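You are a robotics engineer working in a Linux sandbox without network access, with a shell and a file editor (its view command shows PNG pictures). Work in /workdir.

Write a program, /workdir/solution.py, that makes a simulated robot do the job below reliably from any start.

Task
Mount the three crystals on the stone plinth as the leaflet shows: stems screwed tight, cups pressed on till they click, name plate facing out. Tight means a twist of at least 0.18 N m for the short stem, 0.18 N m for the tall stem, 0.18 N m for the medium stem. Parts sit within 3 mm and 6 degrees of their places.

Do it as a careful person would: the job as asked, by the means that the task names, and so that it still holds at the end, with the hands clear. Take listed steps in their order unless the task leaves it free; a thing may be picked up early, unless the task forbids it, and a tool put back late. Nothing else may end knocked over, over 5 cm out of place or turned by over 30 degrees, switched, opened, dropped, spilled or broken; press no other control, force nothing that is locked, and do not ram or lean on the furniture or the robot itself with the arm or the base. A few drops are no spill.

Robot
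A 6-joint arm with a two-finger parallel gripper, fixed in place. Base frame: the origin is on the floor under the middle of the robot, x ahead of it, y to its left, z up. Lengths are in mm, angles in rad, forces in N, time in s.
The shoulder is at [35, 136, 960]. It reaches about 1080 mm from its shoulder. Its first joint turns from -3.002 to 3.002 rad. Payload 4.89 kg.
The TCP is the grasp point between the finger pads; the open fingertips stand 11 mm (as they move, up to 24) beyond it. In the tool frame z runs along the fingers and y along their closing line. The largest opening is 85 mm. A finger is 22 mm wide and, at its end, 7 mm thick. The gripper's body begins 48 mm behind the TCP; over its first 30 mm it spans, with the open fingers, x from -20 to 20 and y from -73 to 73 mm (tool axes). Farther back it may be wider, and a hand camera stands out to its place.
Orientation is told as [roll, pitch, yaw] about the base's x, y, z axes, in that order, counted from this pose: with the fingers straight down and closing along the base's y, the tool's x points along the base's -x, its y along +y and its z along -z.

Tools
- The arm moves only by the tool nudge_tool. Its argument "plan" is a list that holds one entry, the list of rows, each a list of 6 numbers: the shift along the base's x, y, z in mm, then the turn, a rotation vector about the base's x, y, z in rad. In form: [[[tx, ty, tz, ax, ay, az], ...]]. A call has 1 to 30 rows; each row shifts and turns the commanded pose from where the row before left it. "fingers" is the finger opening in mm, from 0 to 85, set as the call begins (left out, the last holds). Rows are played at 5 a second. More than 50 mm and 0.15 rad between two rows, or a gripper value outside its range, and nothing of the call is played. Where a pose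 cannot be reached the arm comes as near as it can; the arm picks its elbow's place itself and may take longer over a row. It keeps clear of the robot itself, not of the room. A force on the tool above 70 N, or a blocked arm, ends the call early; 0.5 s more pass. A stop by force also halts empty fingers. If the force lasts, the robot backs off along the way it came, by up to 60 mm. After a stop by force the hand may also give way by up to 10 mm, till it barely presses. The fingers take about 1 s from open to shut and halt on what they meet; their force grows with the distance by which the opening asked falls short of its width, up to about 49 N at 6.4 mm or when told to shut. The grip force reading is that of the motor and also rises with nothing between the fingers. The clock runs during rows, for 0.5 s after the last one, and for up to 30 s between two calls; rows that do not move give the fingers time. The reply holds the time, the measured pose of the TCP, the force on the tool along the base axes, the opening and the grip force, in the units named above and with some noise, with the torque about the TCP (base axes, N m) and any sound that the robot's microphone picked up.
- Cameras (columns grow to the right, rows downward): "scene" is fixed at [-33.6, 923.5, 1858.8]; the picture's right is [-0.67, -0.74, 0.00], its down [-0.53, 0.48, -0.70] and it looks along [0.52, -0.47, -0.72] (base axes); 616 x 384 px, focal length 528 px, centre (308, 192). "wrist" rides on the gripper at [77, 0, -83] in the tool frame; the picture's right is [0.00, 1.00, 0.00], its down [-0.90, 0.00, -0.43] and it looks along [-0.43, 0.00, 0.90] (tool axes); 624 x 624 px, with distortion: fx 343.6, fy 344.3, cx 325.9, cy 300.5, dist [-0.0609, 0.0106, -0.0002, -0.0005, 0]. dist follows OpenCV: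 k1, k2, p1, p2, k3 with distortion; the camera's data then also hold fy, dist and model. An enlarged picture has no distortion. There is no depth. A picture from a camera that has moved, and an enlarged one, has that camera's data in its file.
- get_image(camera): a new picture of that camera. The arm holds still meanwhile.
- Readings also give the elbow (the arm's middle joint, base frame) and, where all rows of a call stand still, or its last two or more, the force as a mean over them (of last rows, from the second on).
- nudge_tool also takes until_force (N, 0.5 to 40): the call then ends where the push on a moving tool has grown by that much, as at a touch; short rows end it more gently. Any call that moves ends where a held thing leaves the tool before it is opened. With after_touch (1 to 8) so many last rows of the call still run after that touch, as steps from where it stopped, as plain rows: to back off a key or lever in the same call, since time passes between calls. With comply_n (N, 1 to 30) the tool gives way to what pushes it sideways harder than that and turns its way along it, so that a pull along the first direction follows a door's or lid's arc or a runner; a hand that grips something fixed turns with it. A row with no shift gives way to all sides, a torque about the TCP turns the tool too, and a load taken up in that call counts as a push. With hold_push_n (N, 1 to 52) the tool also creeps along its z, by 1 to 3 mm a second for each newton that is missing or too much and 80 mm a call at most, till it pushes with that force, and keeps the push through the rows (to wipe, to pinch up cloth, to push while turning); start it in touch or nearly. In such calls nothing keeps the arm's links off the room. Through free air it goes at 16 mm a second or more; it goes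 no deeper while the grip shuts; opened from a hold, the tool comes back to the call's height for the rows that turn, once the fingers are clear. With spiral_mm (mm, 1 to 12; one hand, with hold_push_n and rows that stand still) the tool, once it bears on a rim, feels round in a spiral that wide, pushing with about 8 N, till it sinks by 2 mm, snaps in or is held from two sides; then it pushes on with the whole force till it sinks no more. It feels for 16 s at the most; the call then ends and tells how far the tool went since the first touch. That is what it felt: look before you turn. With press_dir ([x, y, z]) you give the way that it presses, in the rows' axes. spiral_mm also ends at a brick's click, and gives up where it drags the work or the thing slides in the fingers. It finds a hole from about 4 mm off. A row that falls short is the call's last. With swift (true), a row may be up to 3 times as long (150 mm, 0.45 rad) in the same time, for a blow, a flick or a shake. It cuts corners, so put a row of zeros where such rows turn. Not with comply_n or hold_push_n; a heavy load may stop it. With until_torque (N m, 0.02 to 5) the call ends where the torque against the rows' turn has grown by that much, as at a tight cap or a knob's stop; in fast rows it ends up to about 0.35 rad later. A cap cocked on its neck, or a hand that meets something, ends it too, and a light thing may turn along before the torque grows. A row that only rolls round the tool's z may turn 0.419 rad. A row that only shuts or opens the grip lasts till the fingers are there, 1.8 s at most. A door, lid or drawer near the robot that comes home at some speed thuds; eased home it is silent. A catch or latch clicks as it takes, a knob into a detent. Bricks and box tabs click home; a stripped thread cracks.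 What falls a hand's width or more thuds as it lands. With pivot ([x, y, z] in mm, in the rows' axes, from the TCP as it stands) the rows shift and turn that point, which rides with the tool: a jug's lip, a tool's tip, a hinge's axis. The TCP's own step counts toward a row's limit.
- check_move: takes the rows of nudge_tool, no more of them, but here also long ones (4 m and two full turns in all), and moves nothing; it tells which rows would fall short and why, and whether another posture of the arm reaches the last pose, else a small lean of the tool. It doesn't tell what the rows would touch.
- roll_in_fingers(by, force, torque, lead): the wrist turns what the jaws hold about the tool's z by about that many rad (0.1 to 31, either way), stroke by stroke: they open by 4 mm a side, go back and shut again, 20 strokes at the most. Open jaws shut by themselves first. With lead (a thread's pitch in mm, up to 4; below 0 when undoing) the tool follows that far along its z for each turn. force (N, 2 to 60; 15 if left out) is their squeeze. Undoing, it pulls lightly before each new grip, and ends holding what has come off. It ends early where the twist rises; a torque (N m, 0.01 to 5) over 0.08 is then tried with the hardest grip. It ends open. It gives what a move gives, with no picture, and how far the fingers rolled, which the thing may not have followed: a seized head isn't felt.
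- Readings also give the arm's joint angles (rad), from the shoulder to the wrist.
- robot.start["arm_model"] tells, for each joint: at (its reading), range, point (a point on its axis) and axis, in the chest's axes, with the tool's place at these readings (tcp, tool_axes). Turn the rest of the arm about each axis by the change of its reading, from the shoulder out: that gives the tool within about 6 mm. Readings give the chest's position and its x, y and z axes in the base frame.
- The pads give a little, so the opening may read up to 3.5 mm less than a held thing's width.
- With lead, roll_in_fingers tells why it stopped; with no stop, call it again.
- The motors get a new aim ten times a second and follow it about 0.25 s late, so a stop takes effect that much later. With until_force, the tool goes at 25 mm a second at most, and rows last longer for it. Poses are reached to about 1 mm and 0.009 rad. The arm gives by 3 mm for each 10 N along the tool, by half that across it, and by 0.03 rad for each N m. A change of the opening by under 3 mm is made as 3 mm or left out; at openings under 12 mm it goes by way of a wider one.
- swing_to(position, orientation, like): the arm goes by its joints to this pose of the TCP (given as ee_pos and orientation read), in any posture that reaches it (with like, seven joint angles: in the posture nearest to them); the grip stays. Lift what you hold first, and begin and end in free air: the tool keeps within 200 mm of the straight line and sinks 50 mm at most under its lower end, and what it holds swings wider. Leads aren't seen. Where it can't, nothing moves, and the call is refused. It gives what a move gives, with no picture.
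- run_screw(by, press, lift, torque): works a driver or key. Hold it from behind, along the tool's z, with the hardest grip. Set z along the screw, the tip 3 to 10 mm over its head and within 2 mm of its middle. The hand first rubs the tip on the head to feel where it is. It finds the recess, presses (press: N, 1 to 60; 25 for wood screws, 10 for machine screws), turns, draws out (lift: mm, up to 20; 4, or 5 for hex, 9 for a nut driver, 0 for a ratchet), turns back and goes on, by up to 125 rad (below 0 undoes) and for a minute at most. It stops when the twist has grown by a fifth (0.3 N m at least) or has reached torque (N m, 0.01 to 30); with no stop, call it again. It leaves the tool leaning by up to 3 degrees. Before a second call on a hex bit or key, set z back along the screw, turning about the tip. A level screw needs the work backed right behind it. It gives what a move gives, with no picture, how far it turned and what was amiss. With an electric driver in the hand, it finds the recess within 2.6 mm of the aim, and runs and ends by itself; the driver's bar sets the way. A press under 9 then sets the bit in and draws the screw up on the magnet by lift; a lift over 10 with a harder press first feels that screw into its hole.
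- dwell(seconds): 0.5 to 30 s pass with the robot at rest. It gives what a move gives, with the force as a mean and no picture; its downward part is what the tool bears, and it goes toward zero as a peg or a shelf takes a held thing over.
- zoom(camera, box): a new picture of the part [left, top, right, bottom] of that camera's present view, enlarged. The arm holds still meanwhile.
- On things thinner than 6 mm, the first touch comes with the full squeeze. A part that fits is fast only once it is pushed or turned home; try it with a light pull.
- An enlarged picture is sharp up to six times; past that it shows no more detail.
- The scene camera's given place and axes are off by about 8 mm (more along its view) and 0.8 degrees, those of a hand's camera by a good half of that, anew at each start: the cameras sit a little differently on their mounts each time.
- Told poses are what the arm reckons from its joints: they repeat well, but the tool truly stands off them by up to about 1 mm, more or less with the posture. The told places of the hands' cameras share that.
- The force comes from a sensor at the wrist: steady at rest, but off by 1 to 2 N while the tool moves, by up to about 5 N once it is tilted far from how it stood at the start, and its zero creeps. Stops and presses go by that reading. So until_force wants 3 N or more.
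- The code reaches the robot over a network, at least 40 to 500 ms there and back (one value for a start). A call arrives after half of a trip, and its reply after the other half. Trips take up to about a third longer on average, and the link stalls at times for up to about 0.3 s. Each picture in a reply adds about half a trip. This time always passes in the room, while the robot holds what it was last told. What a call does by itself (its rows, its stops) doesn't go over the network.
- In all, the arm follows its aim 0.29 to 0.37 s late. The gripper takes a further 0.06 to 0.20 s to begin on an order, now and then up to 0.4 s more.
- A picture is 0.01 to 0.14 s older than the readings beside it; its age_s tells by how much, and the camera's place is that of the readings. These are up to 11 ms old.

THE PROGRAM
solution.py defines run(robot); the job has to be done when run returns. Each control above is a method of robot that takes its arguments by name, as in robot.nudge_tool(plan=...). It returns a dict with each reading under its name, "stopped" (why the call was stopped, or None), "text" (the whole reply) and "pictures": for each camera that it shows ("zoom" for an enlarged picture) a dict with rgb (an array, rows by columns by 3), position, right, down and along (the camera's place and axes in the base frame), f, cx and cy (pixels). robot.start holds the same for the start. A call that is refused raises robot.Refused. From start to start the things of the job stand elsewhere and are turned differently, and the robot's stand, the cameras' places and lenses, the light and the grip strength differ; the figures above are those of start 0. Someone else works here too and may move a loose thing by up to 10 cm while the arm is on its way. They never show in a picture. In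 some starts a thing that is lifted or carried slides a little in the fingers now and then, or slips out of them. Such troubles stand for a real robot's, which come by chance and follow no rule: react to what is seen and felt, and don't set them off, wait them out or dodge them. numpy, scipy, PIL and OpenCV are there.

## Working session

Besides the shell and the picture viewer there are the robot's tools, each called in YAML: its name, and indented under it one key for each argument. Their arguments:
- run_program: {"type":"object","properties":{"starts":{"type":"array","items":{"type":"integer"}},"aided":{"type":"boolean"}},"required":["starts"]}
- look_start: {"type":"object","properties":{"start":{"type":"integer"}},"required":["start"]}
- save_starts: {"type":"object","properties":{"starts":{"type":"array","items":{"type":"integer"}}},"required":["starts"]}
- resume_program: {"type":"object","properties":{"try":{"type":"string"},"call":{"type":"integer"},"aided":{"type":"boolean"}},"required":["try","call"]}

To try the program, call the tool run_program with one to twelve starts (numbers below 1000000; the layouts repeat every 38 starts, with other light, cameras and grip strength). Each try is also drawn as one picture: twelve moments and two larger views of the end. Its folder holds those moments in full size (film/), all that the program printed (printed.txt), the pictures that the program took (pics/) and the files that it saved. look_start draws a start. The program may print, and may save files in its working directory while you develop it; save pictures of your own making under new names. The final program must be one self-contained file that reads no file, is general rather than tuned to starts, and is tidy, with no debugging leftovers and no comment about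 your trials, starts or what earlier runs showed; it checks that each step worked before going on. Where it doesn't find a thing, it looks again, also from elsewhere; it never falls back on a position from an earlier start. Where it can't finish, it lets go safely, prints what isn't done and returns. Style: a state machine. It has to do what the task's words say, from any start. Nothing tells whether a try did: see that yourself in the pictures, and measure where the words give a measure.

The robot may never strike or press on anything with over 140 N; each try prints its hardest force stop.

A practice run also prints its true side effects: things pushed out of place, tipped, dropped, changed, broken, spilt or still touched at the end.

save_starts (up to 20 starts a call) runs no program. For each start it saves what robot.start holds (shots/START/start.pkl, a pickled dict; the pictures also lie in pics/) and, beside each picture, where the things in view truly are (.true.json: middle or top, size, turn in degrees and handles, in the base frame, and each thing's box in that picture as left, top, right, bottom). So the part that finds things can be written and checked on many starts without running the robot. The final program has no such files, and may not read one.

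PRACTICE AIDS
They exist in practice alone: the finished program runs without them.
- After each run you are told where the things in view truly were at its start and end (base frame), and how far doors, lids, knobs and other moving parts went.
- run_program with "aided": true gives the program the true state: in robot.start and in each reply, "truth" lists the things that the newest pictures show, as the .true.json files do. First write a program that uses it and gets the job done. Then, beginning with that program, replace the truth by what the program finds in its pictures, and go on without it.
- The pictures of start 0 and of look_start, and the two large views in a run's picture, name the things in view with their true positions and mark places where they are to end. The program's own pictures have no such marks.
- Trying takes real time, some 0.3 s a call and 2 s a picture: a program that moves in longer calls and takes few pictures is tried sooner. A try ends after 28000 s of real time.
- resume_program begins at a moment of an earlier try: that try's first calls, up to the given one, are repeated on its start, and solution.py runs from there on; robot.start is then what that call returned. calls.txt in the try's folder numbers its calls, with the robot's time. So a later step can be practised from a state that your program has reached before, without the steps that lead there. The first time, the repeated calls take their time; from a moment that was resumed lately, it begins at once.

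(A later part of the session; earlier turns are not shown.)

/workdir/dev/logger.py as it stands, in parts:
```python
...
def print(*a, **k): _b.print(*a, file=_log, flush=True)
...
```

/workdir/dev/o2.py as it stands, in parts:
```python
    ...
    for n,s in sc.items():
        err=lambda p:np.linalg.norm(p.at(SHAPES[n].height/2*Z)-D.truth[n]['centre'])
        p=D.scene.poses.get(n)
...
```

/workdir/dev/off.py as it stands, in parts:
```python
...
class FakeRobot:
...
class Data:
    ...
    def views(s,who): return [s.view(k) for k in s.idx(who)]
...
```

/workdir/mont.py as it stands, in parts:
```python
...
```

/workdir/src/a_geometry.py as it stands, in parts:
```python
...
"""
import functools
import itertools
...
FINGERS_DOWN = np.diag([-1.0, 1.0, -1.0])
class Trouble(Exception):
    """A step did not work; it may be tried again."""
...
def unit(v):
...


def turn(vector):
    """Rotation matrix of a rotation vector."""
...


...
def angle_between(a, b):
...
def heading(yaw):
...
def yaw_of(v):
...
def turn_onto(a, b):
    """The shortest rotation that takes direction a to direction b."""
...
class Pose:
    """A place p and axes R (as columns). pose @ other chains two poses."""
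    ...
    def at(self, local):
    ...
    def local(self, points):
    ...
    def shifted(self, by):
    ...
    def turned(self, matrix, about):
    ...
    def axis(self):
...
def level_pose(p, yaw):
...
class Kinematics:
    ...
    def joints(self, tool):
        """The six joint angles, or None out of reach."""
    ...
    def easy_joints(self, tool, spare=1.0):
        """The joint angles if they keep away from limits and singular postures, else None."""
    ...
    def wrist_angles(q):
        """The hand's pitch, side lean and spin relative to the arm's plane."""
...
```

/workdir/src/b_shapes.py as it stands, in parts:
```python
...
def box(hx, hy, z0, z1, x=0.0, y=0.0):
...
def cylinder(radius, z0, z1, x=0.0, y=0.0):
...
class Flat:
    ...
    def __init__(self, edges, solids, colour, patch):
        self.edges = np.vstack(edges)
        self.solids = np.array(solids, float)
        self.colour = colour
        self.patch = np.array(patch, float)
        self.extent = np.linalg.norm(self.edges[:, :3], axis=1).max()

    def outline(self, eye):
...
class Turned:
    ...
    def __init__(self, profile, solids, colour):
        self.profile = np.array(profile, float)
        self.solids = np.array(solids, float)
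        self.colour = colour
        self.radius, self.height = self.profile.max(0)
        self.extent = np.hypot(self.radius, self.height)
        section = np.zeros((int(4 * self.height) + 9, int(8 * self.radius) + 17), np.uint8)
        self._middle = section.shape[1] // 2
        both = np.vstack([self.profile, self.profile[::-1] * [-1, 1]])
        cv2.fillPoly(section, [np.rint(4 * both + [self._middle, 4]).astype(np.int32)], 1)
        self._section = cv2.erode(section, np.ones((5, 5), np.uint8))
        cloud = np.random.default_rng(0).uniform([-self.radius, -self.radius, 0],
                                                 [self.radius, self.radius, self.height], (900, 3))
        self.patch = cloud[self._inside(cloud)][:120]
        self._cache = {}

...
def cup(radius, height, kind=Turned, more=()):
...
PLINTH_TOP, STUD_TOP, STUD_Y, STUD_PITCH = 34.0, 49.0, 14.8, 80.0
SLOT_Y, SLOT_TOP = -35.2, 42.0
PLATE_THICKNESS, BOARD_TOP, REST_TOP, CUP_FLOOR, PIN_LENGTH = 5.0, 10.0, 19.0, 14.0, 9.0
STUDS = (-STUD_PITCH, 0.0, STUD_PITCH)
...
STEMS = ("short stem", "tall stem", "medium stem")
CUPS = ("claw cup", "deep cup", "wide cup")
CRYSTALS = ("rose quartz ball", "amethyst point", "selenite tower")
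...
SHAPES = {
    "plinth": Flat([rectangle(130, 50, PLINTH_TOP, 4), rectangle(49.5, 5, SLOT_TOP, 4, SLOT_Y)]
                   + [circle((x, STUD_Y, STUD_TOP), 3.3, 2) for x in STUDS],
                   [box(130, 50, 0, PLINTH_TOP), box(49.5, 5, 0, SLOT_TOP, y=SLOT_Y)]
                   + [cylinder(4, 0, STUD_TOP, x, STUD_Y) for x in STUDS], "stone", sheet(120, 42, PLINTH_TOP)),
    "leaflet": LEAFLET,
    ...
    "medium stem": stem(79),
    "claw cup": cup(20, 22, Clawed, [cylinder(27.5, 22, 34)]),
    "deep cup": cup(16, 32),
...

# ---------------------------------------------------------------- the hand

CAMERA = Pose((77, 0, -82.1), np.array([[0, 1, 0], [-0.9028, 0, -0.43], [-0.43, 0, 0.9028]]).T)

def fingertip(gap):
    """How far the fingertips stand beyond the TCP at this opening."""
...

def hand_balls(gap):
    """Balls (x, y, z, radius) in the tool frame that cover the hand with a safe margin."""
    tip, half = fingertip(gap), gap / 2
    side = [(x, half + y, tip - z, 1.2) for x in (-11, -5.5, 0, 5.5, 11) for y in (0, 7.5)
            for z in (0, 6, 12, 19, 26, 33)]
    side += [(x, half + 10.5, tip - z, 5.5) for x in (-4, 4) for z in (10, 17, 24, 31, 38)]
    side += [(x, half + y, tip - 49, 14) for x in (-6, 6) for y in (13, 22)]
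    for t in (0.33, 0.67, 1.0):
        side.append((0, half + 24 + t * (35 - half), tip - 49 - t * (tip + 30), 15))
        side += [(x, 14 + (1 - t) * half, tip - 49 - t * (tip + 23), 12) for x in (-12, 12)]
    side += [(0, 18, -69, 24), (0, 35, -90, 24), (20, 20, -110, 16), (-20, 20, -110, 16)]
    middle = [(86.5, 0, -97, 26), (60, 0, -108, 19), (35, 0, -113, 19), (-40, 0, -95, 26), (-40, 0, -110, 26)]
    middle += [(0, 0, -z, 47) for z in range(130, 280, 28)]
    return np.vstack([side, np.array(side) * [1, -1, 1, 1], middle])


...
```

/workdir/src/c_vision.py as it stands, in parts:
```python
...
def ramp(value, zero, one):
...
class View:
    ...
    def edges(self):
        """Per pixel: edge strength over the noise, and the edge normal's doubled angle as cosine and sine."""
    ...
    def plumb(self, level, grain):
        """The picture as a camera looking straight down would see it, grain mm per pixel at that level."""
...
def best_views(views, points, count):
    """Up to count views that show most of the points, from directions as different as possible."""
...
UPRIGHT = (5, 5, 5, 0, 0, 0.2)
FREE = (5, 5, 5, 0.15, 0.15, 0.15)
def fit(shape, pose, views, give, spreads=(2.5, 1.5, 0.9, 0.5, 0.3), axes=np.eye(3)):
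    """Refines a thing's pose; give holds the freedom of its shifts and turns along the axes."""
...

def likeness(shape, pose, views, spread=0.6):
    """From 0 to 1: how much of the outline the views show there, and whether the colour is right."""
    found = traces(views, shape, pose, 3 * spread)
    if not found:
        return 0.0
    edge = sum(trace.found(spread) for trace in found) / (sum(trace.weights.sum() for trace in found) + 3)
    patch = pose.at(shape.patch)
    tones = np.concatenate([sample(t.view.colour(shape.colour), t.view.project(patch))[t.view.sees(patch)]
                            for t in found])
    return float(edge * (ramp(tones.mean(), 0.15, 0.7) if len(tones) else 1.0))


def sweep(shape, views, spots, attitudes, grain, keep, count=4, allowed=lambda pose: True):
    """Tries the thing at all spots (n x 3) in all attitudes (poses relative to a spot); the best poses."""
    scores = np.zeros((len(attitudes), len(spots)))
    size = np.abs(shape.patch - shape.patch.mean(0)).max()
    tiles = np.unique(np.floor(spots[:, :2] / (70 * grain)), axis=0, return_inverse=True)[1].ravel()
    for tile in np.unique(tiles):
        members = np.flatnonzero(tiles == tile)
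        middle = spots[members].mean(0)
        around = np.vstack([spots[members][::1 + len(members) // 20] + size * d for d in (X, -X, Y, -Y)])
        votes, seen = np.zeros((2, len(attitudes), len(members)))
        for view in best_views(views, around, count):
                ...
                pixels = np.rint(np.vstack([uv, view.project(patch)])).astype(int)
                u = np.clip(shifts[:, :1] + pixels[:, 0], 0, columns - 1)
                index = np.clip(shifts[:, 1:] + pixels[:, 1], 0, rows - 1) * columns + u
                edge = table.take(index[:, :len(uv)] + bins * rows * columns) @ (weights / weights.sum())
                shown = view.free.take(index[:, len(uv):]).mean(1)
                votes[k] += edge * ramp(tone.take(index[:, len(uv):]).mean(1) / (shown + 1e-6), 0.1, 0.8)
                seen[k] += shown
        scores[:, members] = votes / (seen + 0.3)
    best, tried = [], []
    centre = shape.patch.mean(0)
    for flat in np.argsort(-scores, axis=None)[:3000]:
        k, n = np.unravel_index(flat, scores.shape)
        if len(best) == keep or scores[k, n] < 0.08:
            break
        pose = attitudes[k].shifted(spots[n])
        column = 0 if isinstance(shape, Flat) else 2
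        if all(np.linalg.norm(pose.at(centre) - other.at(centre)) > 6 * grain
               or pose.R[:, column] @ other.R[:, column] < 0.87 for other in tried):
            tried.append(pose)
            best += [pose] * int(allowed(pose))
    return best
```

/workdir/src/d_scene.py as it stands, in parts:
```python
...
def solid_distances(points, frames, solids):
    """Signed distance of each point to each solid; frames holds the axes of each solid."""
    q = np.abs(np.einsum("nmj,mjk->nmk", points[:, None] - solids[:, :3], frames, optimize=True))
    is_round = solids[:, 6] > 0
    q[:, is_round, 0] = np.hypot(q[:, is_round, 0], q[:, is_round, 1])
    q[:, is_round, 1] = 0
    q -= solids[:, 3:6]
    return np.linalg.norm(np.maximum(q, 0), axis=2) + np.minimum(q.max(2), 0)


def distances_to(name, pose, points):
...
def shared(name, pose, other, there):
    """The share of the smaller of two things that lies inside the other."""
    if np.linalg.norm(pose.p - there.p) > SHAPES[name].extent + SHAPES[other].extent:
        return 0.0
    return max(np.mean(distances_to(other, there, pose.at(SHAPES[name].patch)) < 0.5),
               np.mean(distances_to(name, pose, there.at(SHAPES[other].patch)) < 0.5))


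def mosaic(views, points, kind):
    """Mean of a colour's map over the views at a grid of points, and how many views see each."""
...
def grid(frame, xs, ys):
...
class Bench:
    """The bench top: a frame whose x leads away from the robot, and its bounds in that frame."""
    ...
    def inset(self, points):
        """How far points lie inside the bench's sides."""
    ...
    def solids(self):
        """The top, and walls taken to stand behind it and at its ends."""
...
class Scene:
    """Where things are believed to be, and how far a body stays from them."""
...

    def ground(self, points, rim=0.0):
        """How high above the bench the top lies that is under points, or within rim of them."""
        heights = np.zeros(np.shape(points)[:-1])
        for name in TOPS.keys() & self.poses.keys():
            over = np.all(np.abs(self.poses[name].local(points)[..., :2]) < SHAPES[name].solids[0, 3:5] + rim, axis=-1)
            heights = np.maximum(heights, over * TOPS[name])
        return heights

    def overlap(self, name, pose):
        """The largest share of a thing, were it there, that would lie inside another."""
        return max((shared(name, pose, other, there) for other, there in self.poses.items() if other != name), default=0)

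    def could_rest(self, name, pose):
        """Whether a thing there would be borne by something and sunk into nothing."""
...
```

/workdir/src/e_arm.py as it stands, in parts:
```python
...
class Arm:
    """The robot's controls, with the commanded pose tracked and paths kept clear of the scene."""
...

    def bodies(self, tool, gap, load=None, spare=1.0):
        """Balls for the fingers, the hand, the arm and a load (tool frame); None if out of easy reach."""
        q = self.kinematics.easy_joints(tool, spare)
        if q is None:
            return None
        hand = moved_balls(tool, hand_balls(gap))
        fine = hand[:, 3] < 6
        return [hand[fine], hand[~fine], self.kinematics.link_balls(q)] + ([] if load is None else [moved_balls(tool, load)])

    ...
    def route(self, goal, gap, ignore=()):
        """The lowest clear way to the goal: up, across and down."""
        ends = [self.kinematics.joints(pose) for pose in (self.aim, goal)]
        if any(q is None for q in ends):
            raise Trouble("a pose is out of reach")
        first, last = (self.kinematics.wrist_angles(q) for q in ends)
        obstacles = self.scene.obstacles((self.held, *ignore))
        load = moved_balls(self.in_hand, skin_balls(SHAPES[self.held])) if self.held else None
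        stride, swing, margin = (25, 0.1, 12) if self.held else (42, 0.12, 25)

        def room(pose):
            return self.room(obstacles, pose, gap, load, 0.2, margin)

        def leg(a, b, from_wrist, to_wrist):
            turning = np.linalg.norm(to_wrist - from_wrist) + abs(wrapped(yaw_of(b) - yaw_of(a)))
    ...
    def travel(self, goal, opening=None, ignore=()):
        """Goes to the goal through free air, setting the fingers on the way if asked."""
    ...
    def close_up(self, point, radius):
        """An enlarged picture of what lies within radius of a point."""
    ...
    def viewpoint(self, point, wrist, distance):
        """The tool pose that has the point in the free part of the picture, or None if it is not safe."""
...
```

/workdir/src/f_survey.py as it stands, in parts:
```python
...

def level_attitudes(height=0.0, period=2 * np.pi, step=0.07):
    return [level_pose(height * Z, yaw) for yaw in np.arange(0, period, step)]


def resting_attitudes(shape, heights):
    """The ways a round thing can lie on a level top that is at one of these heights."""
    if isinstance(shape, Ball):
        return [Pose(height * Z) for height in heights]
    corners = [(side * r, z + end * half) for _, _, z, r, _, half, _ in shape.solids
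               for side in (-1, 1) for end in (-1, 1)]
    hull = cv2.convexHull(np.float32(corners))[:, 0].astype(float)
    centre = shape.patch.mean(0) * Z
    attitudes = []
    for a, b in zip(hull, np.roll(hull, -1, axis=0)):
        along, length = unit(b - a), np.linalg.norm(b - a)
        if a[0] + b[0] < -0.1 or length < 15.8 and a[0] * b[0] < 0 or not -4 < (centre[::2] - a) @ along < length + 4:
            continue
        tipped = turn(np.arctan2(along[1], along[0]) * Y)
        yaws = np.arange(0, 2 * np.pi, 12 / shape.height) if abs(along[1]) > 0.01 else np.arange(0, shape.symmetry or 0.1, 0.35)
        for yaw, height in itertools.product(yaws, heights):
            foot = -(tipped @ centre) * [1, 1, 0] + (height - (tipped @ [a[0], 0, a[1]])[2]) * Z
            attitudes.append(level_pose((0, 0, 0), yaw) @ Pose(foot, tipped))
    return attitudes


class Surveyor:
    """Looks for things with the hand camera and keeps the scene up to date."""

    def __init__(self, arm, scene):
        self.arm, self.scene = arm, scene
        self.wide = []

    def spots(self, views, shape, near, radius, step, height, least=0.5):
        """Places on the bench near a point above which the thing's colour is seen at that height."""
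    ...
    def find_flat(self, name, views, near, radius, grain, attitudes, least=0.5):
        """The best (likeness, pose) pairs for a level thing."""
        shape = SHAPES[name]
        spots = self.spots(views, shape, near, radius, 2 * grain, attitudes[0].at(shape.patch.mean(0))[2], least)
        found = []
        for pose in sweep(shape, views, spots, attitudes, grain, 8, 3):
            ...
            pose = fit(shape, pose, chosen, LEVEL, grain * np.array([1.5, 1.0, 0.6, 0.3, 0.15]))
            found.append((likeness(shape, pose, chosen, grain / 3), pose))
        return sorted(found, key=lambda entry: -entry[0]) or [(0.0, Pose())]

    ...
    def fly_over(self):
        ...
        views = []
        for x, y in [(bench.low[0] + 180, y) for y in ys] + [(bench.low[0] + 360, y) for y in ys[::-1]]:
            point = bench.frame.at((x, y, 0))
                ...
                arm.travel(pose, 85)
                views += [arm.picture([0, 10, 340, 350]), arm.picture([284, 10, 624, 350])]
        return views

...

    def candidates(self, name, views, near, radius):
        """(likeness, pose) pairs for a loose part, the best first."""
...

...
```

View /workdir/pics/m.png

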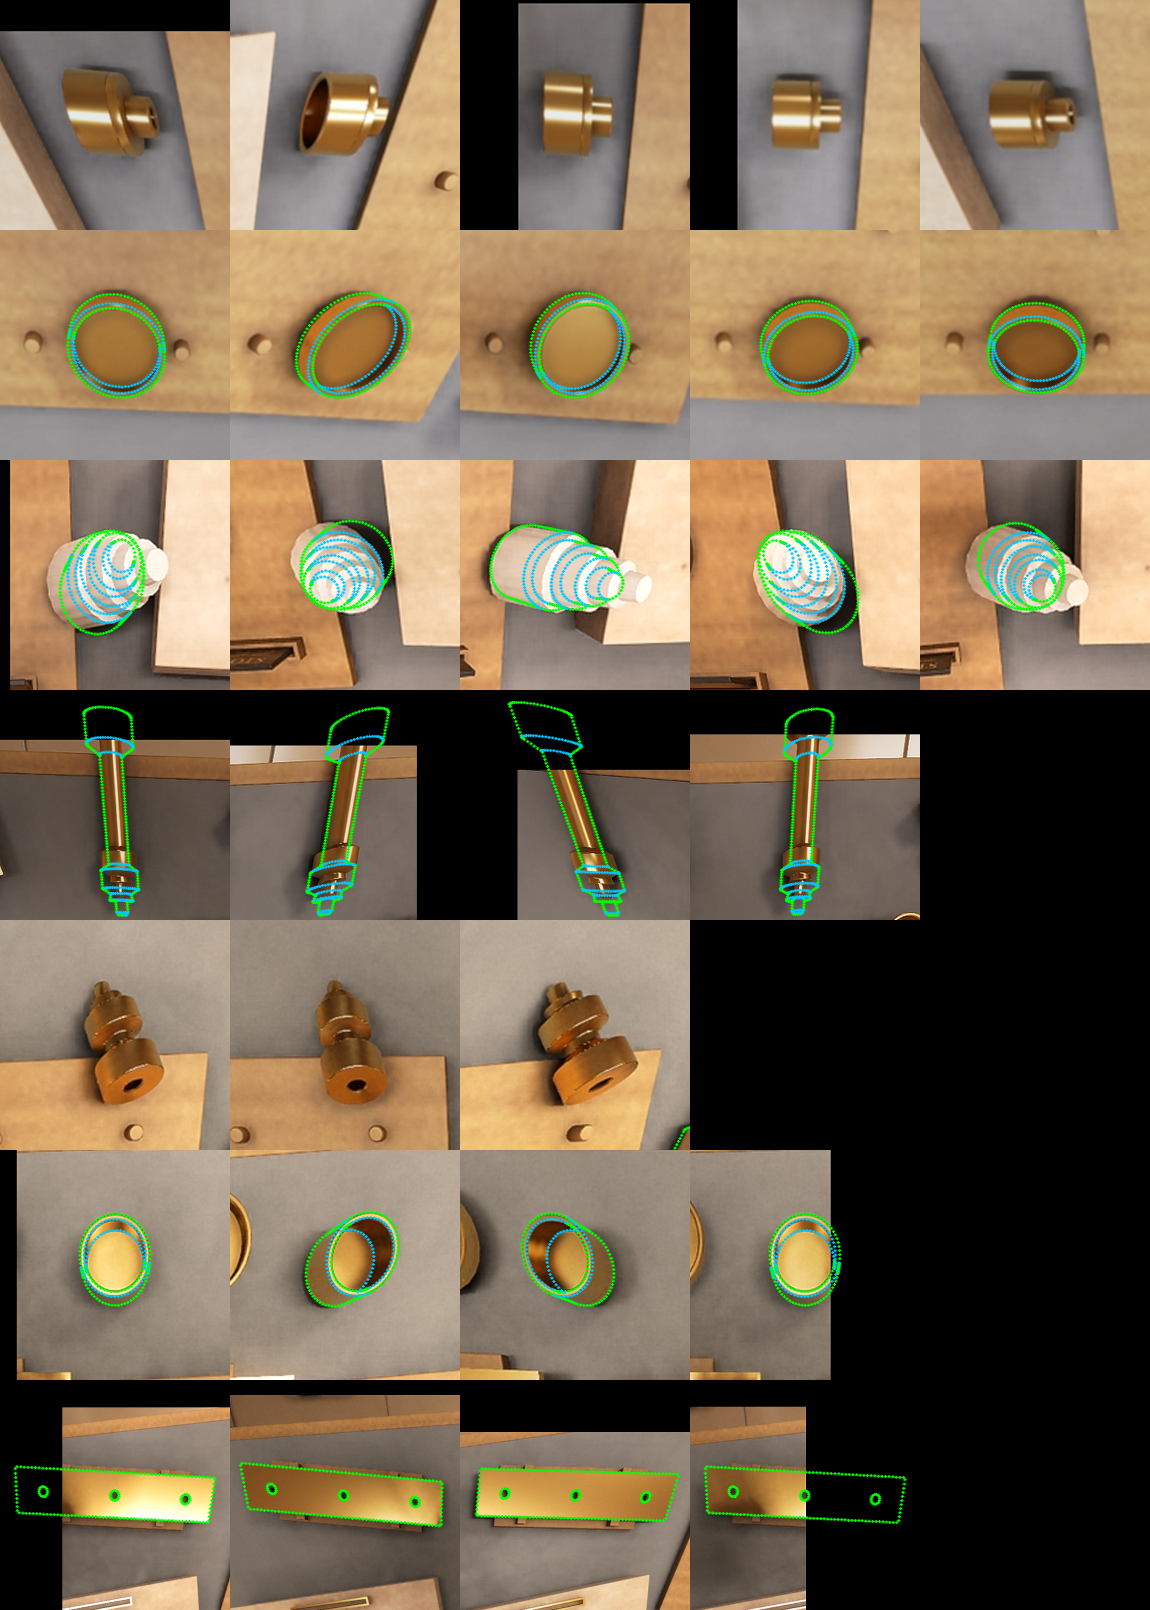

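```bash
cd /workdir && python - <<'EOF'
p='src/c_vision.py'; s=open(p).read()
a=s.index('    best, tried = [], []')
s=s[:a]+'''    best, tried = [], []
    column = 0 if isinstance(shape, Flat) else 2
    while len(best) < keep and len(tried) < 6 * keep and scores.size and scores.max() > 0.08:
        k, n = np.unravel_index(np.argmax(scores), scores.shape)
        pose = attitudes[k].shifted(spots[n])
        tried.append(n)
        best += [pose] * int(allowed(pose))
        away = np.linalg.norm(spots - spots[n], axis=1) / grain
        alike = [other.R[:, column] @ pose.R[:, column] > 0.9 for other in attitudes]
        scores[np.ix_(alike, away < 6)] = 0
        if np.sum(away[tried] < 14) >= 3:
            scores[:, away < 14] = 0
    return best


'''
s=s.replace("    scores = np.zeros((len(attitudes), len(spots)))","    scores = np.zeros((len(attitudes), len(spots)), np.float32)")
s=s.replace('''    return float(edge * (ramp(tones.mean(), 0.15, 0.7) if len(tones) else 1.0))''','''    return float(edge * ramp(tones.sum() / (len(tones) + 1e-6), 0.15, 0.7) * min(1.0, len(tones) / len(patch) / least))''')
s=s.replace('def likeness(shape, pose, views, spread=0.6):','def likeness(shape, pose, views, spread=0.6, least=1.0):')
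s=s.replace('''    """From 0 to 1: how much of the outline the views show there, and whether the colour is right."""''','''    """From 0 to 1: how much of the outline shows there, in the right colour and in at least so many views."""''')
open(p,'w').write(s)

p='src/f_survey.py'; s=open(p).read()
a=s.index('def resting_attitudes'); b=s.index('class Surveyor')
s=s[:a]+'''def resting_attitudes(shape, heights, leaning):
    """The ways a round thing can lie with its lowest point at one of these heights, if asked also propped up."""
    if isinstance(shape, Ball):
        return [Pose(height * Z) for height in heights]
    corners = np.array([(side * r, 0, z + end * half) for _, _, z, r, _, half, _ in shape.solids
                        for side in (-1, 1) for end in (-1, 1)])
    hull = cv2.convexHull(np.float32(corners[:, ::2]))[:, 0].astype(float)
    centre = shape.patch.mean(0) * Z
    tilts = list(np.linspace(0, np.pi, 13)) if leaning else []
    for a, b in zip(hull, np.roll(hull, -1, axis=0)):
        along, length = unit(b - a), np.linalg.norm(b - a)
        if a[0] + b[0] > -0.1 and length > 11 and -4 < (centre[::2] - a) @ along < length + 4 and not leaning:
            tilts.append(np.arctan2(along[1], along[0]))
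    attitudes = []
    for tilt in tilts:
        tipped = turn(tilt * Y)
        count = int(np.pi * max(shape.height, 2 * shape.radius) * abs(np.sin(tilt)) / 6.5)
        yaws = np.arange(count) * 2 * np.pi / count if count else np.arange(0, shape.symmetry or 0.1, 0.35)
        for yaw, height in itertools.product(yaws, heights):
            foot = -(tipped @ centre) * [1, 1, 0] + (height - np.min(corners @ tipped[2])) * Z
            attitudes.append(level_pose((0, 0, 0), yaw) @ Pose(foot, tipped))
    return attitudes


'''+s[b:]
a=s.index('    def candidates(')
s=s[:a]+'''    def candidates(self, name, views, near, radius, leaning):
        """(likeness, pose) pairs for a loose part, the best first."""
        shape, scene = SHAPES[name], self.scene
        spots = self.spots(views, shape, near, radius, 3.0, min(20.0, shape.height / 2), 0.4)
        raised = scene.ground(spots, 25)
        rough = []
        for level in np.unique(raised):
            attitudes = resting_attitudes(shape, np.unique([0, min(level, BOARD_TOP), level]), leaning)
            rough += sweep(shape, views, spots[raised == level], attitudes, 1.5, 9 if level <= BOARD_TOP else 4,
                           allowed=lambda pose: scene.overlap(name, pose) < 0.3)
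        found = []
        for pose in rough:
            chosen = best_views(views, pose.at(shape.patch[::6]), 6)
            for spreads in ((2.5, 1.8, 1.2, 0.8), (1.2, 0.8, 0.6, 0.5, 0.4)):
                pose = fit(shape, pose, chosen, FREE, spreads)
                score = likeness(shape, pose, chosen, least=2.5)
                if score < 0.18 or not scene.could_rest(name, pose):
                    break
            else:
                found.append((score, pose))
        found.sort(key=lambda entry: -entry[0])
        return [(score, pose) for k, (score, pose) in enumerate(found)
                if all(np.linalg.norm(pose.p - other.p) > 5 for _, other in found[:k])]

    def read_parts(self, names, views, near, radius):
        """Finds loose parts so that no two share a place. Doubtful ones are sought again in every attitude."""
        poses, scores = self.scene.poses, dict.fromkeys(names, 0.0)
        for leaning in (False, True):
            doubtful = [name for name in names if scores[name] < SURE]
            kept = {name: [(scores[name], poses.pop(name))] for name in doubtful if name in poses}
            choices = [{}]
            for name in doubtful:
                found = kept.get(name, []) * leaning + self.candidates(name, views, near, radius, leaning)[:6]
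                choices += [{**chosen, name: (score, pose)} for chosen in choices for score, pose in found
                            if all(shared(name, pose, other, there) < 0.12 for other, (_, there) in chosen.items())]
                choices = sorted(choices, key=lambda chosen: -sum(score ** 3 for score, _ in chosen.values()))[:200]
            for name, (scores[name], pose) in choices[0].items():
                if scores[name] > POSSIBLE:
                    poses[name] = pose
        return scores


'''
s=s.replace("found.append((likeness(shape, pose, chosen, grain / 3), pose))","found.append((likeness(shape, pose, chosen, grain / 3, min(2.5, len(views) / 3)), pose))")
s=s.replace('''def level_attitudes(''','''SURE, POSSIBLE = 0.43, 0.28  # likenesses at which a thing counts as found, and as worth a closer look


def level_attitudes(''')
s=s.replace("bench.low[0] + 180","bench.low[0] + 140").replace("[0, 10, 340, 350]","[0, 0, 350, 350]").replace("[284, 10, 624, 350]","[274, 0, 624, 350]").replace("bench.low[0] + 360","bench.low[0] + 340")
open(p,'w').write(s)
EOF
sed -i "s/err=lambda p:np.linalg.norm(p.at(SHAPES\[n\].height\/2\*Z)/err=lambda p:np.linalg.norm(p.at((17 if 'claw' in n else SHAPES[n].height\/2)*Z)/" dev/o2.py
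export OMP_NUM_THREADS=1 OPENBLAS_NUM_THREADS=1; (python dev/o2.py 13 0 8 10 11 12 14 > /tmp/a.txt 2>&1 &  python dev/o2.py 19 20 21 30 36 37 > /tmp/b.txt 2>&1; wait); cat /tmp/a.txt /tmp/b.txt
```

```text
13 t170 shor 0.33/0.33; tall 0.43/0.00; medi 0.42/0.00; claw 0.43/0.00; deep 0.61/0.00; wide 0.50/0.00 !!3mm 4deg; rose 0.79/0.00; amet 0.61/0.00; sele 0.54/0.00
0 t67 shor 0.50/0.18; tall 0.62/0.29; medi 0.56/0.00; claw 0.57/0.34; deep 0.54/0.37; wide 0.39/0.39 !!328mm 80deg; rose 0.90/0.00; amet 0.64/0.00; sele 0.57/0.28
8 t67 shor 0.54/0.00; tall 0.55/0.00; medi 0.34/0.00; claw 0.57/0.00; deep 0.60/0.00; wide 0.52/0.00; rose 0.88/0.00; amet 0.74/0.53; sele 0.64/0.00
10 t45 shor 0.47/0.00; tall 0.55/0.00; medi 0.50/0.00; claw 0.50/0.00; deep 0.66/0.29; wide 0.54/0.19 !!2mm 10deg; rose 0.55/0.00; amet 0.55/0.00; sele 0.51/0.00
11 t35 shor 0.46/0.00; tall 0.51/0.00; medi 0.50/0.23; claw 0.57/0.00; deep 0.68/0.00; wide 0.58/0.00; rose 0.91/0.00; amet 0.59/0.00; sele 0.59/0.00
12 t62 shor 0.49/0.00; tall 0.59/0.20; medi 0.60/0.22; claw 0.56/0.00; deep 0.59/0.00; wide 0.63/0.24; rose 0.94/0.00; amet 0.73/0.00; sele 0.72/0.20
14 t80 shor 0.52/0.00; tall stem MISSING; medi 0.53/0.25; claw 0.62/0.26; deep 0.69/0.23; wide 0.72/0.00; rose 0.94/0.00; amet 0.73/0.00; sele 0.67/0.00
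19 t63 shor 0.55/0.22; tall 0.61/0.24; medi 0.51/0.21; claw 0.56/0.00; deep 0.81/0.00; wide 0.75/0.30; rose 0.87/0.00; amet 0.65/0.00; sele 0.62/0.00
20 t45 shor 0.51/0.21; tall 0.60/0.24; medi 0.54/0.00; claw 0.47/0.00; deep 0.67/0.24; wide 0.56/0.32; rose 0.96/0.00; amet 0.68/0.00; sele 0.66/0.21
21 t61 shor 0.44/0.00; tall 0.53/0.00; medi 0.50/0.27; claw 0.49/0.00; deep 0.63/0.23; wide 0.66/0.00; rose 0.89/0.00; amet 0.62/0.00; sele 0.62/0.00
30 t45 shor 0.53/0.00; tall 0.55/0.00; medi 0.56/0.00; claw 0.59/0.00; deep 0.75/0.20; wide 0.69/0.35; rose 0.93/0.00; amet 0.72/0.00; sele 0.68/0.23
36 t42 shor 0.48/0.00; tall 0.58/0.00; medi 0.51/0.00; claw 0.56/0.00; deep 0.66/0.00; wide 0.62/0.33; rose 0.89/0.00; amet 0.67/0.00; sele 0.64/0.00
37 t43 shor 0.54/0.24; tall 0.60/0.00; medi 0.56/0.23; claw 0.48/0.20; deep 0.74/0.00; wide 0.60/0.36; rose 0.92/0.00; amet 0.65/0.00; sele 0.64/0.00
```

```bash
cd /workdir && python - <<'EOF'
p='src/f_survey.py'; s=open(p).read()
s=s.replace('''            rough += sweep(shape, views, spots[raised == level], attitudes, 1.5, 9 if level <= BOARD_TOP else 4,
                           allowed=lambda pose: scene.overlap(name, pose) < 0.3)
''','''            for upright, group in itertools.groupby(sorted(attitudes, key=is_upright), is_upright):
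                rough += sweep(shape, views, spots[raised == level], list(group), 1.5,
                               4 if upright or level > BOARD_TOP else 9, allowed=lambda at: scene.overlap(name, at) < 0.3)
''')
s=s.replace('''    corners = np.array([(side * r, 0, z + end * half) for _, _, z, r, _, half, _ in shape.solids''','''    corners = np.array([(side * (r + x), 0, z + end * half) for x, _, z, r, _, half, _ in shape.solids''')
s=s.rstrip('\n')+'''

    def read_clutter(self, views):
        """Marks what else stands on the bench: columns behind which no view shows the bare top."""
        scene, bench = self.scene, self.scene.bench
        points = grid(bench.frame, *(np.arange(a + 45, b - 45, 8.0) for a, b in zip(bench.low, bench.high)))
        filled, heights = np.ones(points.shape[:2], bool), np.zeros(points.shape[:2])
        for height in range(4, 125, 12):
            bare, seen = mosaic(views, points + height * Z, "bench")
            filled &= (bare < 0.2) & (seen >= 2)
            heights[filled] = height + 14
        heights = ndimage.maximum_filter(heights * ndimage.binary_opening(heights > 0, np.ones((2, 2))), 2)[1::2, 1::2]
        cells = bench.frame.local(points[1::2, 1::2][heights > 0]) - 4
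        scene.clutter = np.reshape([box(12, 12, 0, h, x, y) for (x, y, _), h in zip(cells, heights[heights > 0])], (-1, 7))
        for name, pose in scene.poses.items():
            scene.place(name, pose)

    def look_round(self, point, radius, distance, twist=0.0):
        """Pictures of what is within radius of a point, from up to three sides."""
        arm = self.arm
        spin = float(np.clip(arm.wrist()[2], -1.0, 1.0))
        options = []
        for pitch, lean in itertools.product((0.2, -0.05, -0.3, -0.55, -0.8), (-0.5, -0.25, 0, 0.25, 0.5)):
            poses = (arm.viewpoint(point, (pitch + twist / 8, lean, spin + twist), distance + more) for more in (0, 60, 120))
            pose = next((pose for pose in poses if pose), None)
            if pose:
                eye = pose.at(CAMERA.p)
                ray = unit(eye - point)
                options.append((pose, ray, min(ray[2], 0.85) - np.linalg.norm(eye - point) / 1000
                                + self.scene.sight(point, eye) / 30))
        if len(options) < 3:
            raise Trouble("there is no place to look from")

        def worth(triple):
            return sum(merit for _, _, merit in triple) + 2.5 * min(
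                min(0.75, np.linalg.norm(a[1] - b[1])) for a, b in itertools.combinations(triple, 2))

        views = []
        for pose, _, _ in sorted(max(itertools.combinations(options, 3), key=worth),
                                 key=lambda option: np.linalg.norm(option[0].p - arm.aim.p)):
            arm.travel(pose, 85)
            views.append(arm.close_up(point, radius))
        return views

    def refine(self, name, pose, views):
        """The best fit near a pose, with its likeness. What stands on a level top is taken to be plumb."""
        shape = SHAPES[name]
        flat = isinstance(shape, Flat)
        starts = [pose] + [pose.shifted(by * pose.axis) for by in (-10, -5, 5, 10) if not (flat or is_upright(pose))]
        if not flat and shape.symmetry:
            starts += [pose @ level_pose((0, 0, 0), k * shape.symmetry / 4) for k in (1, 2, 3)]
        fits = [fit(shape, start, views, UPRIGHT if flat else FREE, (3, 2.5, 1.8, 1.2, 0.8, 0.5, 0.3)) for start in starts]
        best = max(fits, key=lambda other: likeness(shape, other, views, 0.4))
        fits = [fit(shape, best.shifted(by), views, UPRIGHT if flat else FREE, (0.8, 0.5, 0.3, 0.3))
                for by in 1.7 * np.vstack([np.eye(3), -np.eye(3)])]
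        best = max(fits + [best], key=lambda other: likeness(shape, other, views, 0.4))
        if not flat and (best.axis[2] > 0.997 or isinstance(shape, Ball)):
            best = best.turned(turn_onto(best.axis, Z), best.at(shape.height / 2 * Z))
            best = fit(shape, best, views, UPRIGHT, (0.6, 0.4, 0.3))
        return likeness(shape, best, views), best

    def inspect(self, name, twist=0.0):
        """Measures a thing from close by where it is believed to be. Tells whether it is there."""
        shape, pose = SHAPES[name], self.scene.poses[name]
        views = self.look_round(pose.at(shape.middle), shape.size + 25, max(230, 2.3 * shape.size), twist)
        score, pose = self.refine(name, pose, views)
        if score > SURE:
            self.scene.place(name, pose)
        return score > SURE


'''
s=s.replace('''def resting_attitudes(''','''def is_upright(pose):
    return bool(pose.axis[2] > 0.999)


def resting_attitudes(''')
open(p,'w').write(s)

p='src/d_scene.py'; s=open(p).read()
s=s.replace('''    def ground(self''','''    def place(self, name, pose):
        """Notes where a thing is; it is no longer part of the unnamed clutter."""
        self.poses[name] = pose
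        if len(self.clutter):
            feet = self.bench.frame.at(self.clutter[:, :3] * [1, 1, 0])
            self.clutter = self.clutter[distances_to(name, pose, feet + 10 * Z) > 34]

    def sight(self, point, eye):
        """How freely the line of sight to a point passes the things round it, up to 15 mm."""
        along = point + np.arange(30, 200, 12.0)[:, None] * unit(eye - point)
        return min([15.0] + [distances_to(name, pose, along).min() for name, pose in self.poses.items()
                             if 12 < np.linalg.norm(pose.at(SHAPES[name].middle) - point) < SHAPES[name].size + 150])

    def ground(self''')
open(p,'w').write(s)

p='src/b_shapes.py'; s=open(p).read()
s=s.replace('''        self.extent = np.linalg.norm(self.edges[:, :3], axis=1).max()
''','''        self.middle = self.patch.mean(0)
        self.size = np.linalg.norm(self.edges[:, :3] - self.middle, axis=1).max()
''')
s=s.replace('''        self.extent = np.hypot(self.radius, self.height)
''','''        self.middle = self.height / 2 * Z
        self.size = np.hypot(self.radius, self.height / 2)
''')
s=s.replace('''cup(20, 22, Clawed, [cylinder(27.5, 22, 34)])''','''cup(20, 22, Clawed, [cylinder(1.3, z - 2, z + 2, *(r * heading(k * np.pi / 3))[:2]) for k in range(6)
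                                     for r, z in ((21, 24), (23.5, 28.5), (26, 32.5))])''')
s=s.replace("def hand_balls(gap):","@functools.lru_cache(64)\ndef hand_balls(gap):")
open(p,'w').write(s)
p='src/d_scene.py'; s=open(p).read()
s=s.replace("if np.linalg.norm(pose.p - there.p) > SHAPES[name].extent + SHAPES[other].extent:","if np.linalg.norm(pose.at(SHAPES[name].middle) - there.at(SHAPES[other].middle)) > SHAPES[name].size + SHAPES[other].size:")
open(p,'w').write(s)
p='src/e_arm.py'; s=open(p).read()
s=s.replace('''    def bodies(self''','''    def wrist(self, pose=None):
        q = self.kinematics.joints(pose or self.aim)
        if q is None:
            raise Trouble("a pose is out of reach")
        return self.kinematics.wrist_angles(q)

    def bodies(self''')
s=s.replace('''        ends = [self.kinematics.joints(pose) for pose in (self.aim, goal)]
        if any(q is None for q in ends):
            raise Trouble("a pose is out of reach")
        first, last = (self.kinematics.wrist_angles(q) for q in ends)
''','''        first, last = self.wrist(), self.wrist(goal)
''')
open(p,'w').write(s)
EOF
cat > src/g_planner.py <<'EOF'
# ---------------------------------------------------------------- choosing grips

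APPROACH = 45.0  # the last stretch to a grip and the first one away from it run along the fingers
HOVER = 22.0  # how far above its place a held thing pauses

# Where the pads may bear on a round thing: heights from and to, width, first spin and spin step about its axis.
WAISTS = {
    "short stem": [(27, 38, 25, 0, 15), (0, 14, 29, 0, 15)],
    "tall stem": [(82, 93, 25, 0, 15), (0, 14, 29, 0, 15), (22, 76, 14, 0, 15)],
    "medium stem": [(52, 63, 25, 0, 15), (0, 14, 29, 0, 15), (22, 46, 14, 0, 15)],
    "claw cup": [(10, 22, 42, 0, 60), (31, 35, 55, 30, 60)],
    "deep cup": [(10, 32, 32, 0, 15)],
    "wide cup": [(10, 21, 44, 0, 15)],
    "rose quartz ball": [(19, 29, 48, 0, 15)],
    "amethyst point": [(0, 58, 22.5, 0, 60), (0, 58, 25, 30, 60)],
    "selenite tower": [(1, 30, 38, 0, 15), (33, 47, 30.5, 0, 15)],
}

Grip = collections.namedtuple("Grip", "hand width slant merit")  # hand: the tool's pose in the thing's frame
Move = collections.namedtuple("Move", "merit name grip opening goal final")


def waist_grips(name, low, high, width):
    """Grips across a waist with the fingers in the thing's x-z plane."""
    tip, pads = fingertip(width), hand_balls(width + 4.8)
    generator = np.arange(low + 0.5, high)[:, None] * Z
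    balance = SHAPES[name].patch[:, 2].mean()
    heights = np.linspace(low + 7, high - 7, round((high - low) / 11)) if high - low > 20 else [(low + high) / 2]
    for height, slant, depth, aside in itertools.product(heights, np.radians(np.arange(-135, 136, 7.5)),
                                                         (3, 6, 9, 13), (-4, 0, 4)):
        R = turn(slant * Y) @ FINGERS_DOWN
        hand = Pose(height * Z - R @ [aside, 0, tip - depth], R)
        x, _, z = hand.local(generator).T
        contact = np.sum((np.abs(x) < 10.5) & (z < tip - 1) & (z > tip - 37))
        if contact >= min(6, high - low) and np.min(distances_to(name, Pose(), hand.at(pads[:, :3])) - pads[:, 3]) > -0.2:
            yield Grip(hand, width, abs(slant), 0.5 * min(contact, 14) + 2.2 * np.sqrt(depth) - 0.3 * abs(aside)
                       - 0.06 * abs(height - balance))


@functools.cache
def grips_on(name):
    if name in WAISTS:
        return [grip._replace(hand=level_pose((0, 0, 0), spin) @ grip.hand, merit=grip.merit - first / 15)
                for low, high, width, first, step in WAISTS[name] for grip in waist_grips(name, low, high, width)
                for spin in np.radians(np.arange(first, 360, step))]
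    width, tip_heights = (44, (-5, -3)) if name == "step plate" else (3, (12, 15, 19))
    grips = []
    for spin, slant, x, height in itertools.product((0, np.pi), np.radians(np.arange(-30, 31, 7.5)),
                                                    (0, -12, 12, -24, 24), tip_heights):
        R = turn(spin * Z) @ turn(slant * Y) @ FINGERS_DOWN
        grips.append(Grip(Pose([x, 0, height] - fingertip(width) * R[:, 2], R), width, abs(slant),
                          12 - 0.2 * abs(x) - 0.4 * (height - tip_heights[0])))
    return grips


class Planner:
    """Chooses how to take a thing and where to put it: at its seat, or first somewhere handier."""

    def __init__(self, arm, scene):
        self.arm, self.scene = arm, scene
        self.failed = collections.defaultdict(list)

    def picks(self, name, ignore=()):
        """Moves without a goal for the grips that can be had where the thing lies, the best first."""
        arm, pose = self.arm, self.scene.poses[name]
        others = self.scene.obstacles((name, *ignore))
        moves = []
        for grip in grips_on(name):
            if pose.R[2] @ grip.hand.axis > -0.45:
                continue
            tool = pose @ grip.hand
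            if arm.room(others, tool, grip.width + 3, spare=0.8, enough=1) < 0:
                continue
            best = None
            for play in (8, 5, 3, 1.8):
                opening = grip.width + 2 * play
                room = arm.room(others, tool, opening, spare=0.8, enough=4)
                if room > 0 and (best is None or min(room, play - 1.2) > best[0]):
                    best = min(room, play - 1.2), opening
                if room > 0.6 * play - 1.2:
                    break
            if best:
                repeats = sum(np.linalg.norm(tool.at(60 * np.eye(3)) - old.at(60 * np.eye(3))) < 25
                              for old in self.failed[name])
                merit = (grip.merit + 5 * np.sqrt(best[0]) - 5 * angle_between(tool.axis, -Z) ** 2
                         - 0.25 * arm.wrist(tool)[2] ** 2 - 4 * repeats)
                moves.append(Move(merit, name, grip, best[1], None, False))
        return sorted(moves, key=lambda move: -move.merit)

    def approachable(self, move, obstacles):
        tool = self.scene.poses[move.name] @ move.grip.hand
        return (self.arm.kinematics.easy_joints(tool.shifted(25 * Z), 0.5) is not None
                and all(self.arm.room(obstacles, tool.shifted(-back * tool.axis), move.opening, spare=0.6, enough=1) > 0
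                        for back in (4, 10, 18, 30, APPROACH)))

    def delivery(self, move, goals, obstacles):
        """The move completed by the best of the goals (merit, pose), or None."""
        arm = self.arm
        spin = arm.wrist(self.scene.poses[move.name] @ move.grip.hand)[2]
        options = []
        for merit, goal in goals:
            q = arm.kinematics.easy_joints(goal @ move.grip.hand, 0.8)
            if q is not None:
                options.append((move.merit + merit - 0.25 * q[5] ** 2 - 0.4 * abs(q[5] + spin), goal))
        best = None
        for merit, goal in sorted(options, key=lambda option: -option[0])[:60]:
            if best and merit < best.merit:
                break
            tool = goal @ move.grip.hand
            room = min(arm.room(obstacles, pose, move.grip.width + 10, spare=0.6, enough=5)
                       for pose in (tool, tool.shifted(-APPROACH * tool.axis), tool.shifted(2 * HOVER * Z)))
            if room > -0.5 and (best is None or merit + 1.5 * (room - 5) > best.merit):
                best = move._replace(merit=merit + 1.5 * (room - 5), goal=goal)
        return best

    def best(self, moves, goals, most_slant, slant_cost):
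        if not moves:
            return None
        everything, others = self.scene.obstacles(), self.scene.obstacles((moves[0].name,))
        moves = sorted((move._replace(merit=move.merit - slant_cost(move.grip)) for move in moves
                        if move.grip.slant < most_slant), key=lambda move: -move.merit)
        best = None
        for move in moves:
            if best and move.merit < best.merit + 0.5:
                break
            if self.approachable(move, everything):
                move = self.delivery(move, goals(move.grip), others)
                if move and (best is None or move.merit > best.merit):
                    best = move
        return best

    def free_spots(self, name, toward):
        """(merit, point) for a few bare places on the bench, well away from its edge and easy to reach."""
        scene, bench = self.scene, self.scene.bench
        here = scene.poses[name].p
        points = grid(bench.frame, *(np.arange(a, b, 18.0) for a, b in zip(bench.low, bench.high))).reshape(-1, 3)
        stretch = np.linalg.norm((points - self.arm.kinematics.base)[:, :2], axis=1)
        way = np.linalg.norm(points - here, axis=1) + np.linalg.norm(points - toward, axis=1)
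        merits = -0.012 * way - 0.06 * np.maximum(stretch - 830, 0) + 0.06 * np.minimum(bench.inset(points), 170)
        obstacles = scene.obstacles((name,))
        spots = []
        for k in np.flatnonzero((bench.inset(points) > 60) & (stretch < 890) & (way < 1100)):
            room = obstacles(np.array([[*(points[k] + 100 * Z), 0]]), enough=100)
            free = scene.free_round(points[k], name) - SHAPES[name].radius
            if free > 12:
                spots.append((merits[k] + 0.25 * min(free, 45) + 0.05 * room, points[k]))
        chosen = []
        for merit, point in sorted(spots, key=lambda spot: -spot[0]):
            if len(chosen) < 6 and all(np.linalg.norm(point - other) > 60 for _, other in chosen):
                chosen.append((merit, point))
        return [(merit - chosen[0][0], point) for merit, point in chosen]

    def plan(self, name, seats):
        """The next move for a thing on its way to one of the seats (none: just out of the way), or None."""
        pose, shape = self.scene.poses[name], SHAPES[name]
        picks = self.picks(name)
        if seats and (is_upright(pose) or isinstance(shape, Flat)):
            move = self.best(picks, lambda grip: [(0, seat) for seat in seats],
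                             0.6 if name not in STEMS + CUPS else 0.3, lambda grip: 25 * grip.slant)
            if move or isinstance(shape, Flat):
                return move and move._replace(final=True)
        spots = self.free_spots(name, seats[0].p if seats else pose.p)
        yaws = np.arange(12) * np.pi / 6
        standing = [(merit, level_pose(point, yaw)) for merit, point in spots for yaw in yaws]
        move = self.best(picks, lambda grip: standing, 1.1, lambda grip: 5 * grip.slant ** 2)
        lying = [attitude for attitude in resting_attitudes(shape, [0], False) if abs(attitude.axis[2]) < 0.5]
        if move or not lying:
            return move

        def laid_down(grip):
            rolled = min((lying[0] @ level_pose((0, 0, 0), roll) for roll in np.arange(24) * np.pi / 12),
                         key=lambda attitude: attitude.R[2] @ grip.hand.axis)
            return [(merit, level_pose(point, yaw_of(-point) - yaw_of(rolled.axis) + swing) @ rolled)
                    for merit, point in spots for swing in (0, -0.7, 0.7)
                    if self.scene.free_round(point, name) > shape.size + 8]

        return self.best(picks, laid_down, np.pi, lambda grip: 5 * (grip.slant - np.pi / 2) ** 2)


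EOF
python - <<'EOF'
p='/workdir/src/d_scene.py'; s=open(p).read()
s=s.replace('''    def overlap(self''','''    def free_round(self, point, ignored):
        """How far from a point on the bench the nearest thing is."""
        gaps = [distances_to(name, pose, point + np.outer((5, 22), Z)).min() for name, pose in self.poses.items()
                if name != ignored and np.linalg.norm(pose.p - point) < 2 * SHAPES[name].size + 100]
        gaps += list(np.linalg.norm(self.clutter[:, :2] - self.bench.frame.local(point)[:2], axis=1) - 30)
        return min(gaps + [100.0])

    def overlap(self''')
s=s.replace('''    q = np.abs(np.einsum("nmj,mjk->nmk", points[:, None] - solids[:, :3], frames, optimize=True))
''','''    q = np.abs((points - solids[:, None, :3]) @ frames).swapaxes(0, 1)
''')
open(p,'w').write(s)
p='/workdir/src/a_geometry.py'; s=open(p).read()
s=s.replace('import functools','import collections\nimport functools')
open(p,'w').write(s)
EOF
cat >> dev/o2.py <<'EOF'
    D.sv.read_clutter(V+D.sv.wide); b=D.scene.bench
    os.makedirs('scenes',exist_ok=True)
    pickle.dump(dict(poses={n:(p.p,p.R) for n,p in D.scene.poses.items()},clutter=D.scene.clutter,bench=(b.frame.p,b.frame.R,b.low,b.high)),open(f'scenes/{D.start%38}.pkl','wb'))
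EOF
export OMP_NUM_THREADS=1 OPENBLAS_NUM_THREADS=1; (python dev/o2.py 13 0 8 10 11 12  > /tmp/a.txt 2>&1 &  python dev/o2.py 14 19 20 21 30 36 37 > /tmp/b.txt 2>&1; wait); cat /tmp/a.txt /tmp/b.txt | cut -c1-200
```

```text
13 t170 shor 0.33/0.33; tall 0.43/0.00; medi 0.42/0.00; claw 0.43/0.00; deep 0.61/0.00; wide 0.50/0.00 !!3mm 4deg; rose 0.79/0.00; amet 0.61/0.00; sele 0.54/0.21
0 t51 shor 0.50/0.18; tall 0.62/0.29; medi 0.56/0.00; claw 0.57/0.00; deep 0.54/0.36; wide 0.59/0.21; rose 0.90/0.00; amet 0.64/0.00; sele 0.57/0.28
8 t75 shor 0.54/0.19; tall 0.55/0.00; medi 0.34/0.00; claw 0.57/0.00; deep 0.60/0.00; wide 0.52/0.00; rose 0.88/0.00; amet 0.74/0.53; sele 0.64/0.00
10 t48 shor 0.47/0.00; tall 0.55/0.00; medi 0.50/0.00; claw 0.50/0.23; deep 0.66/0.21; wide 0.54/0.19 !!2mm 10deg; rose 0.55/0.00; amet 0.55/0.00; sele 0.51/0.00
11 t44 shor 0.46/0.00; tall 0.51/0.00; medi 0.50/0.23; claw 0.57/0.00; deep 0.68/0.00; wide 0.58/0.00; rose 0.91/0.00; amet 0.59/0.00; sele 0.59/0.00
12 t47 shor 0.49/0.00; tall 0.59/0.20; medi 0.60/0.22; claw 0.56/0.25; deep 0.59/0.00; wide 0.63/0.24; rose 0.94/0.00; amet 0.73/0.00; sele 0.72/0.00
14 t83 shor 0.52/0.00; tall stem MISSING; medi 0.53/0.25; claw 0.62/0.26; deep 0.69/0.23; wide 0.72/0.00; rose 0.94/0.00; amet 0.73/0.00; sele 0.68/0.22
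19 t67 shor 0.55/0.22; tall 0.61/0.24; medi 0.51/0.21; claw 0.56/0.20; deep 0.81/0.00; wide 0.76/0.30; rose 0.87/0.00; amet 0.65/0.00; sele 0.62/0.00
20 t48 shor 0.51/0.21; tall 0.60/0.24; medi 0.55/0.00; claw 0.47/0.00; deep 0.67/0.24; wide 0.56/0.32; rose 0.96/0.00; amet 0.68/0.00; sele 0.66/0.00
21 t46 shor 0.44/0.00; tall 0.53/0.00; medi 0.50/0.27; claw 0.49/0.25; deep 0.63/0.23; wide 0.66/0.27; rose 0.89/0.00; amet 0.62/0.00; sele 0.62/0.00
30 t48 shor 0.53/0.00; tall 0.55/0.00; medi 0.56/0.00; claw 0.59/0.00; deep 0.75/0.20; wide 0.69/0.35; rose 0.93/0.00; amet 0.72/0.00; sele 0.68/0.23
36 t48 shor 0.48/0.00; tall 0.58/0.00; medi 0.51/0.00; claw 0.56/0.00; deep 0.66/0.00; wide 0.62/0.33; rose 0.89/0.00; amet 0.67/0.00; sele 0.64/0.00
37 t48 shor 0.54/0.24; tall 0.60/0.00; medi 0.56/0.23; claw 0.48/0.24; deep 0.74/0.00; wide 0.60/0.36; rose 0.92/0.00; amet 0.65/0.00; sele 0.64/0.00
```

```bash
cd /workdir && cat >> dev/off.py <<'EOF'
def load_scene(st):
    d=pickle.load(open(f'/workdir/scenes/{st}.pkl','rb')); sc=Scene(); sc.poses={n:Pose(*v) for n,v in d['poses'].items()}; sc.clutter=d['clutter']; b=d['bench']; sc.bench=Bench(Pose(b[0],b[1]),b[2],b[3])
    for n,p in sc.poses.items():
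        if n in WAISTS and (p.axis[2]>0.98 or 'ball' in n): p=sc.poses[n]=p.turned(turn_onto(p.axis,Z),p.at(SHAPES[n].middle)); p.p[2]=sc.bench.level+sc.ground(p.p)
    return sc,Arm(FakeRobot(int(st)),sc)
EOF
cat >> src/b_shapes.py <<'EOF'
EOF
python - <<'EOF'
p='/workdir/src/b_shapes.py'; s=open(p).read()
s=s.replace('''

# ---------------------------------------------------------------- the hand''','''
# Where each part's foot belongs in the plinth's frame, in the leaflet's order.
SEATS = {"step plate": np.array([0, STUD_Y, PLINTH_TOP])}
SEATS |= {name: np.array([x, STUD_Y, PLINTH_TOP + PLATE_THICKNESS]) for name, x in zip(STEMS, STUDS)}
SEATS |= {name: SEATS[under] + (SHAPES[under].height - PIN_LENGTH) * Z for name, under in zip(CUPS, STEMS)}
SEATS |= {name: SEATS[under] + CUP_FLOOR * Z for name, under in zip(CRYSTALS, CUPS)}
SEATS["name plate"] = np.array([0, SLOT_Y, PLINTH_TOP])


# ---------------------------------------------------------------- the hand''')
open(p,'w').write(s)
EOF
cat > dev/o5.py <<'EOF'
exec(open('dev/off.py').read())
for st in sys.argv[1:]:
    sc,arm=load_scene(st); P=Planner(arm,sc); out=[]; t=time.time()
    for n in SEATS:
        yaws=[0] if n=='name plate' else [0,np.pi] if n=='step plate' else np.arange(24)*np.pi/12
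        seats=[sc.poses['plinth']@level_pose(SEATS[n],y) for y in yaws]
        txt=n[:4]
        for k in range(4):
            if n not in sc.poses: txt+=' missing'; break
            m=P.plan(n,seats)
            if m is None: txt+=' NONE(%d)'%len(P.picks(n)); break
            tool=sc.poses[n]@m.grip.hand
            if not(m.final and m.grip.slant==0 and m.merit>15): txt+=' [%s w%g a%.0f t%.0f p%g m%.0f]'%('F' if m.final else 'S' if is_upright(m.goal) else 'L',m.grip.width,np.degrees(m.grip.slant),np.degrees(angle_between(tool.axis,-Z)),(m.opening-m.grip.width)/2,m.merit)
            sc.poses[n]=m.goal
            if m.final: break
        sc.poses[n]=m.goal if m and m.final and m.name==n else seats[0]
        if len(txt)>4: out.append(txt)
    print(st,'%.0fs'%(time.time()-t),len(sc.clutter),'; '.join(out),flush=True)
EOF
export OMP_NUM_THREADS=1 OPENBLAS_NUM_THREADS=1; (python dev/o5.py 13 0 8 10 11 12  > /tmp/a.txt 2>&1 &  python dev/o5.py 14 19 20 21 30 36 37 > /tmp/b.txt 2>&1; wait); cat /tmp/a.txt /tmp/b.txt
```

```text
Still running in the background as job /tmp/bash_jobs.1000/4b2a89d3a7cd (pid 2810).
```

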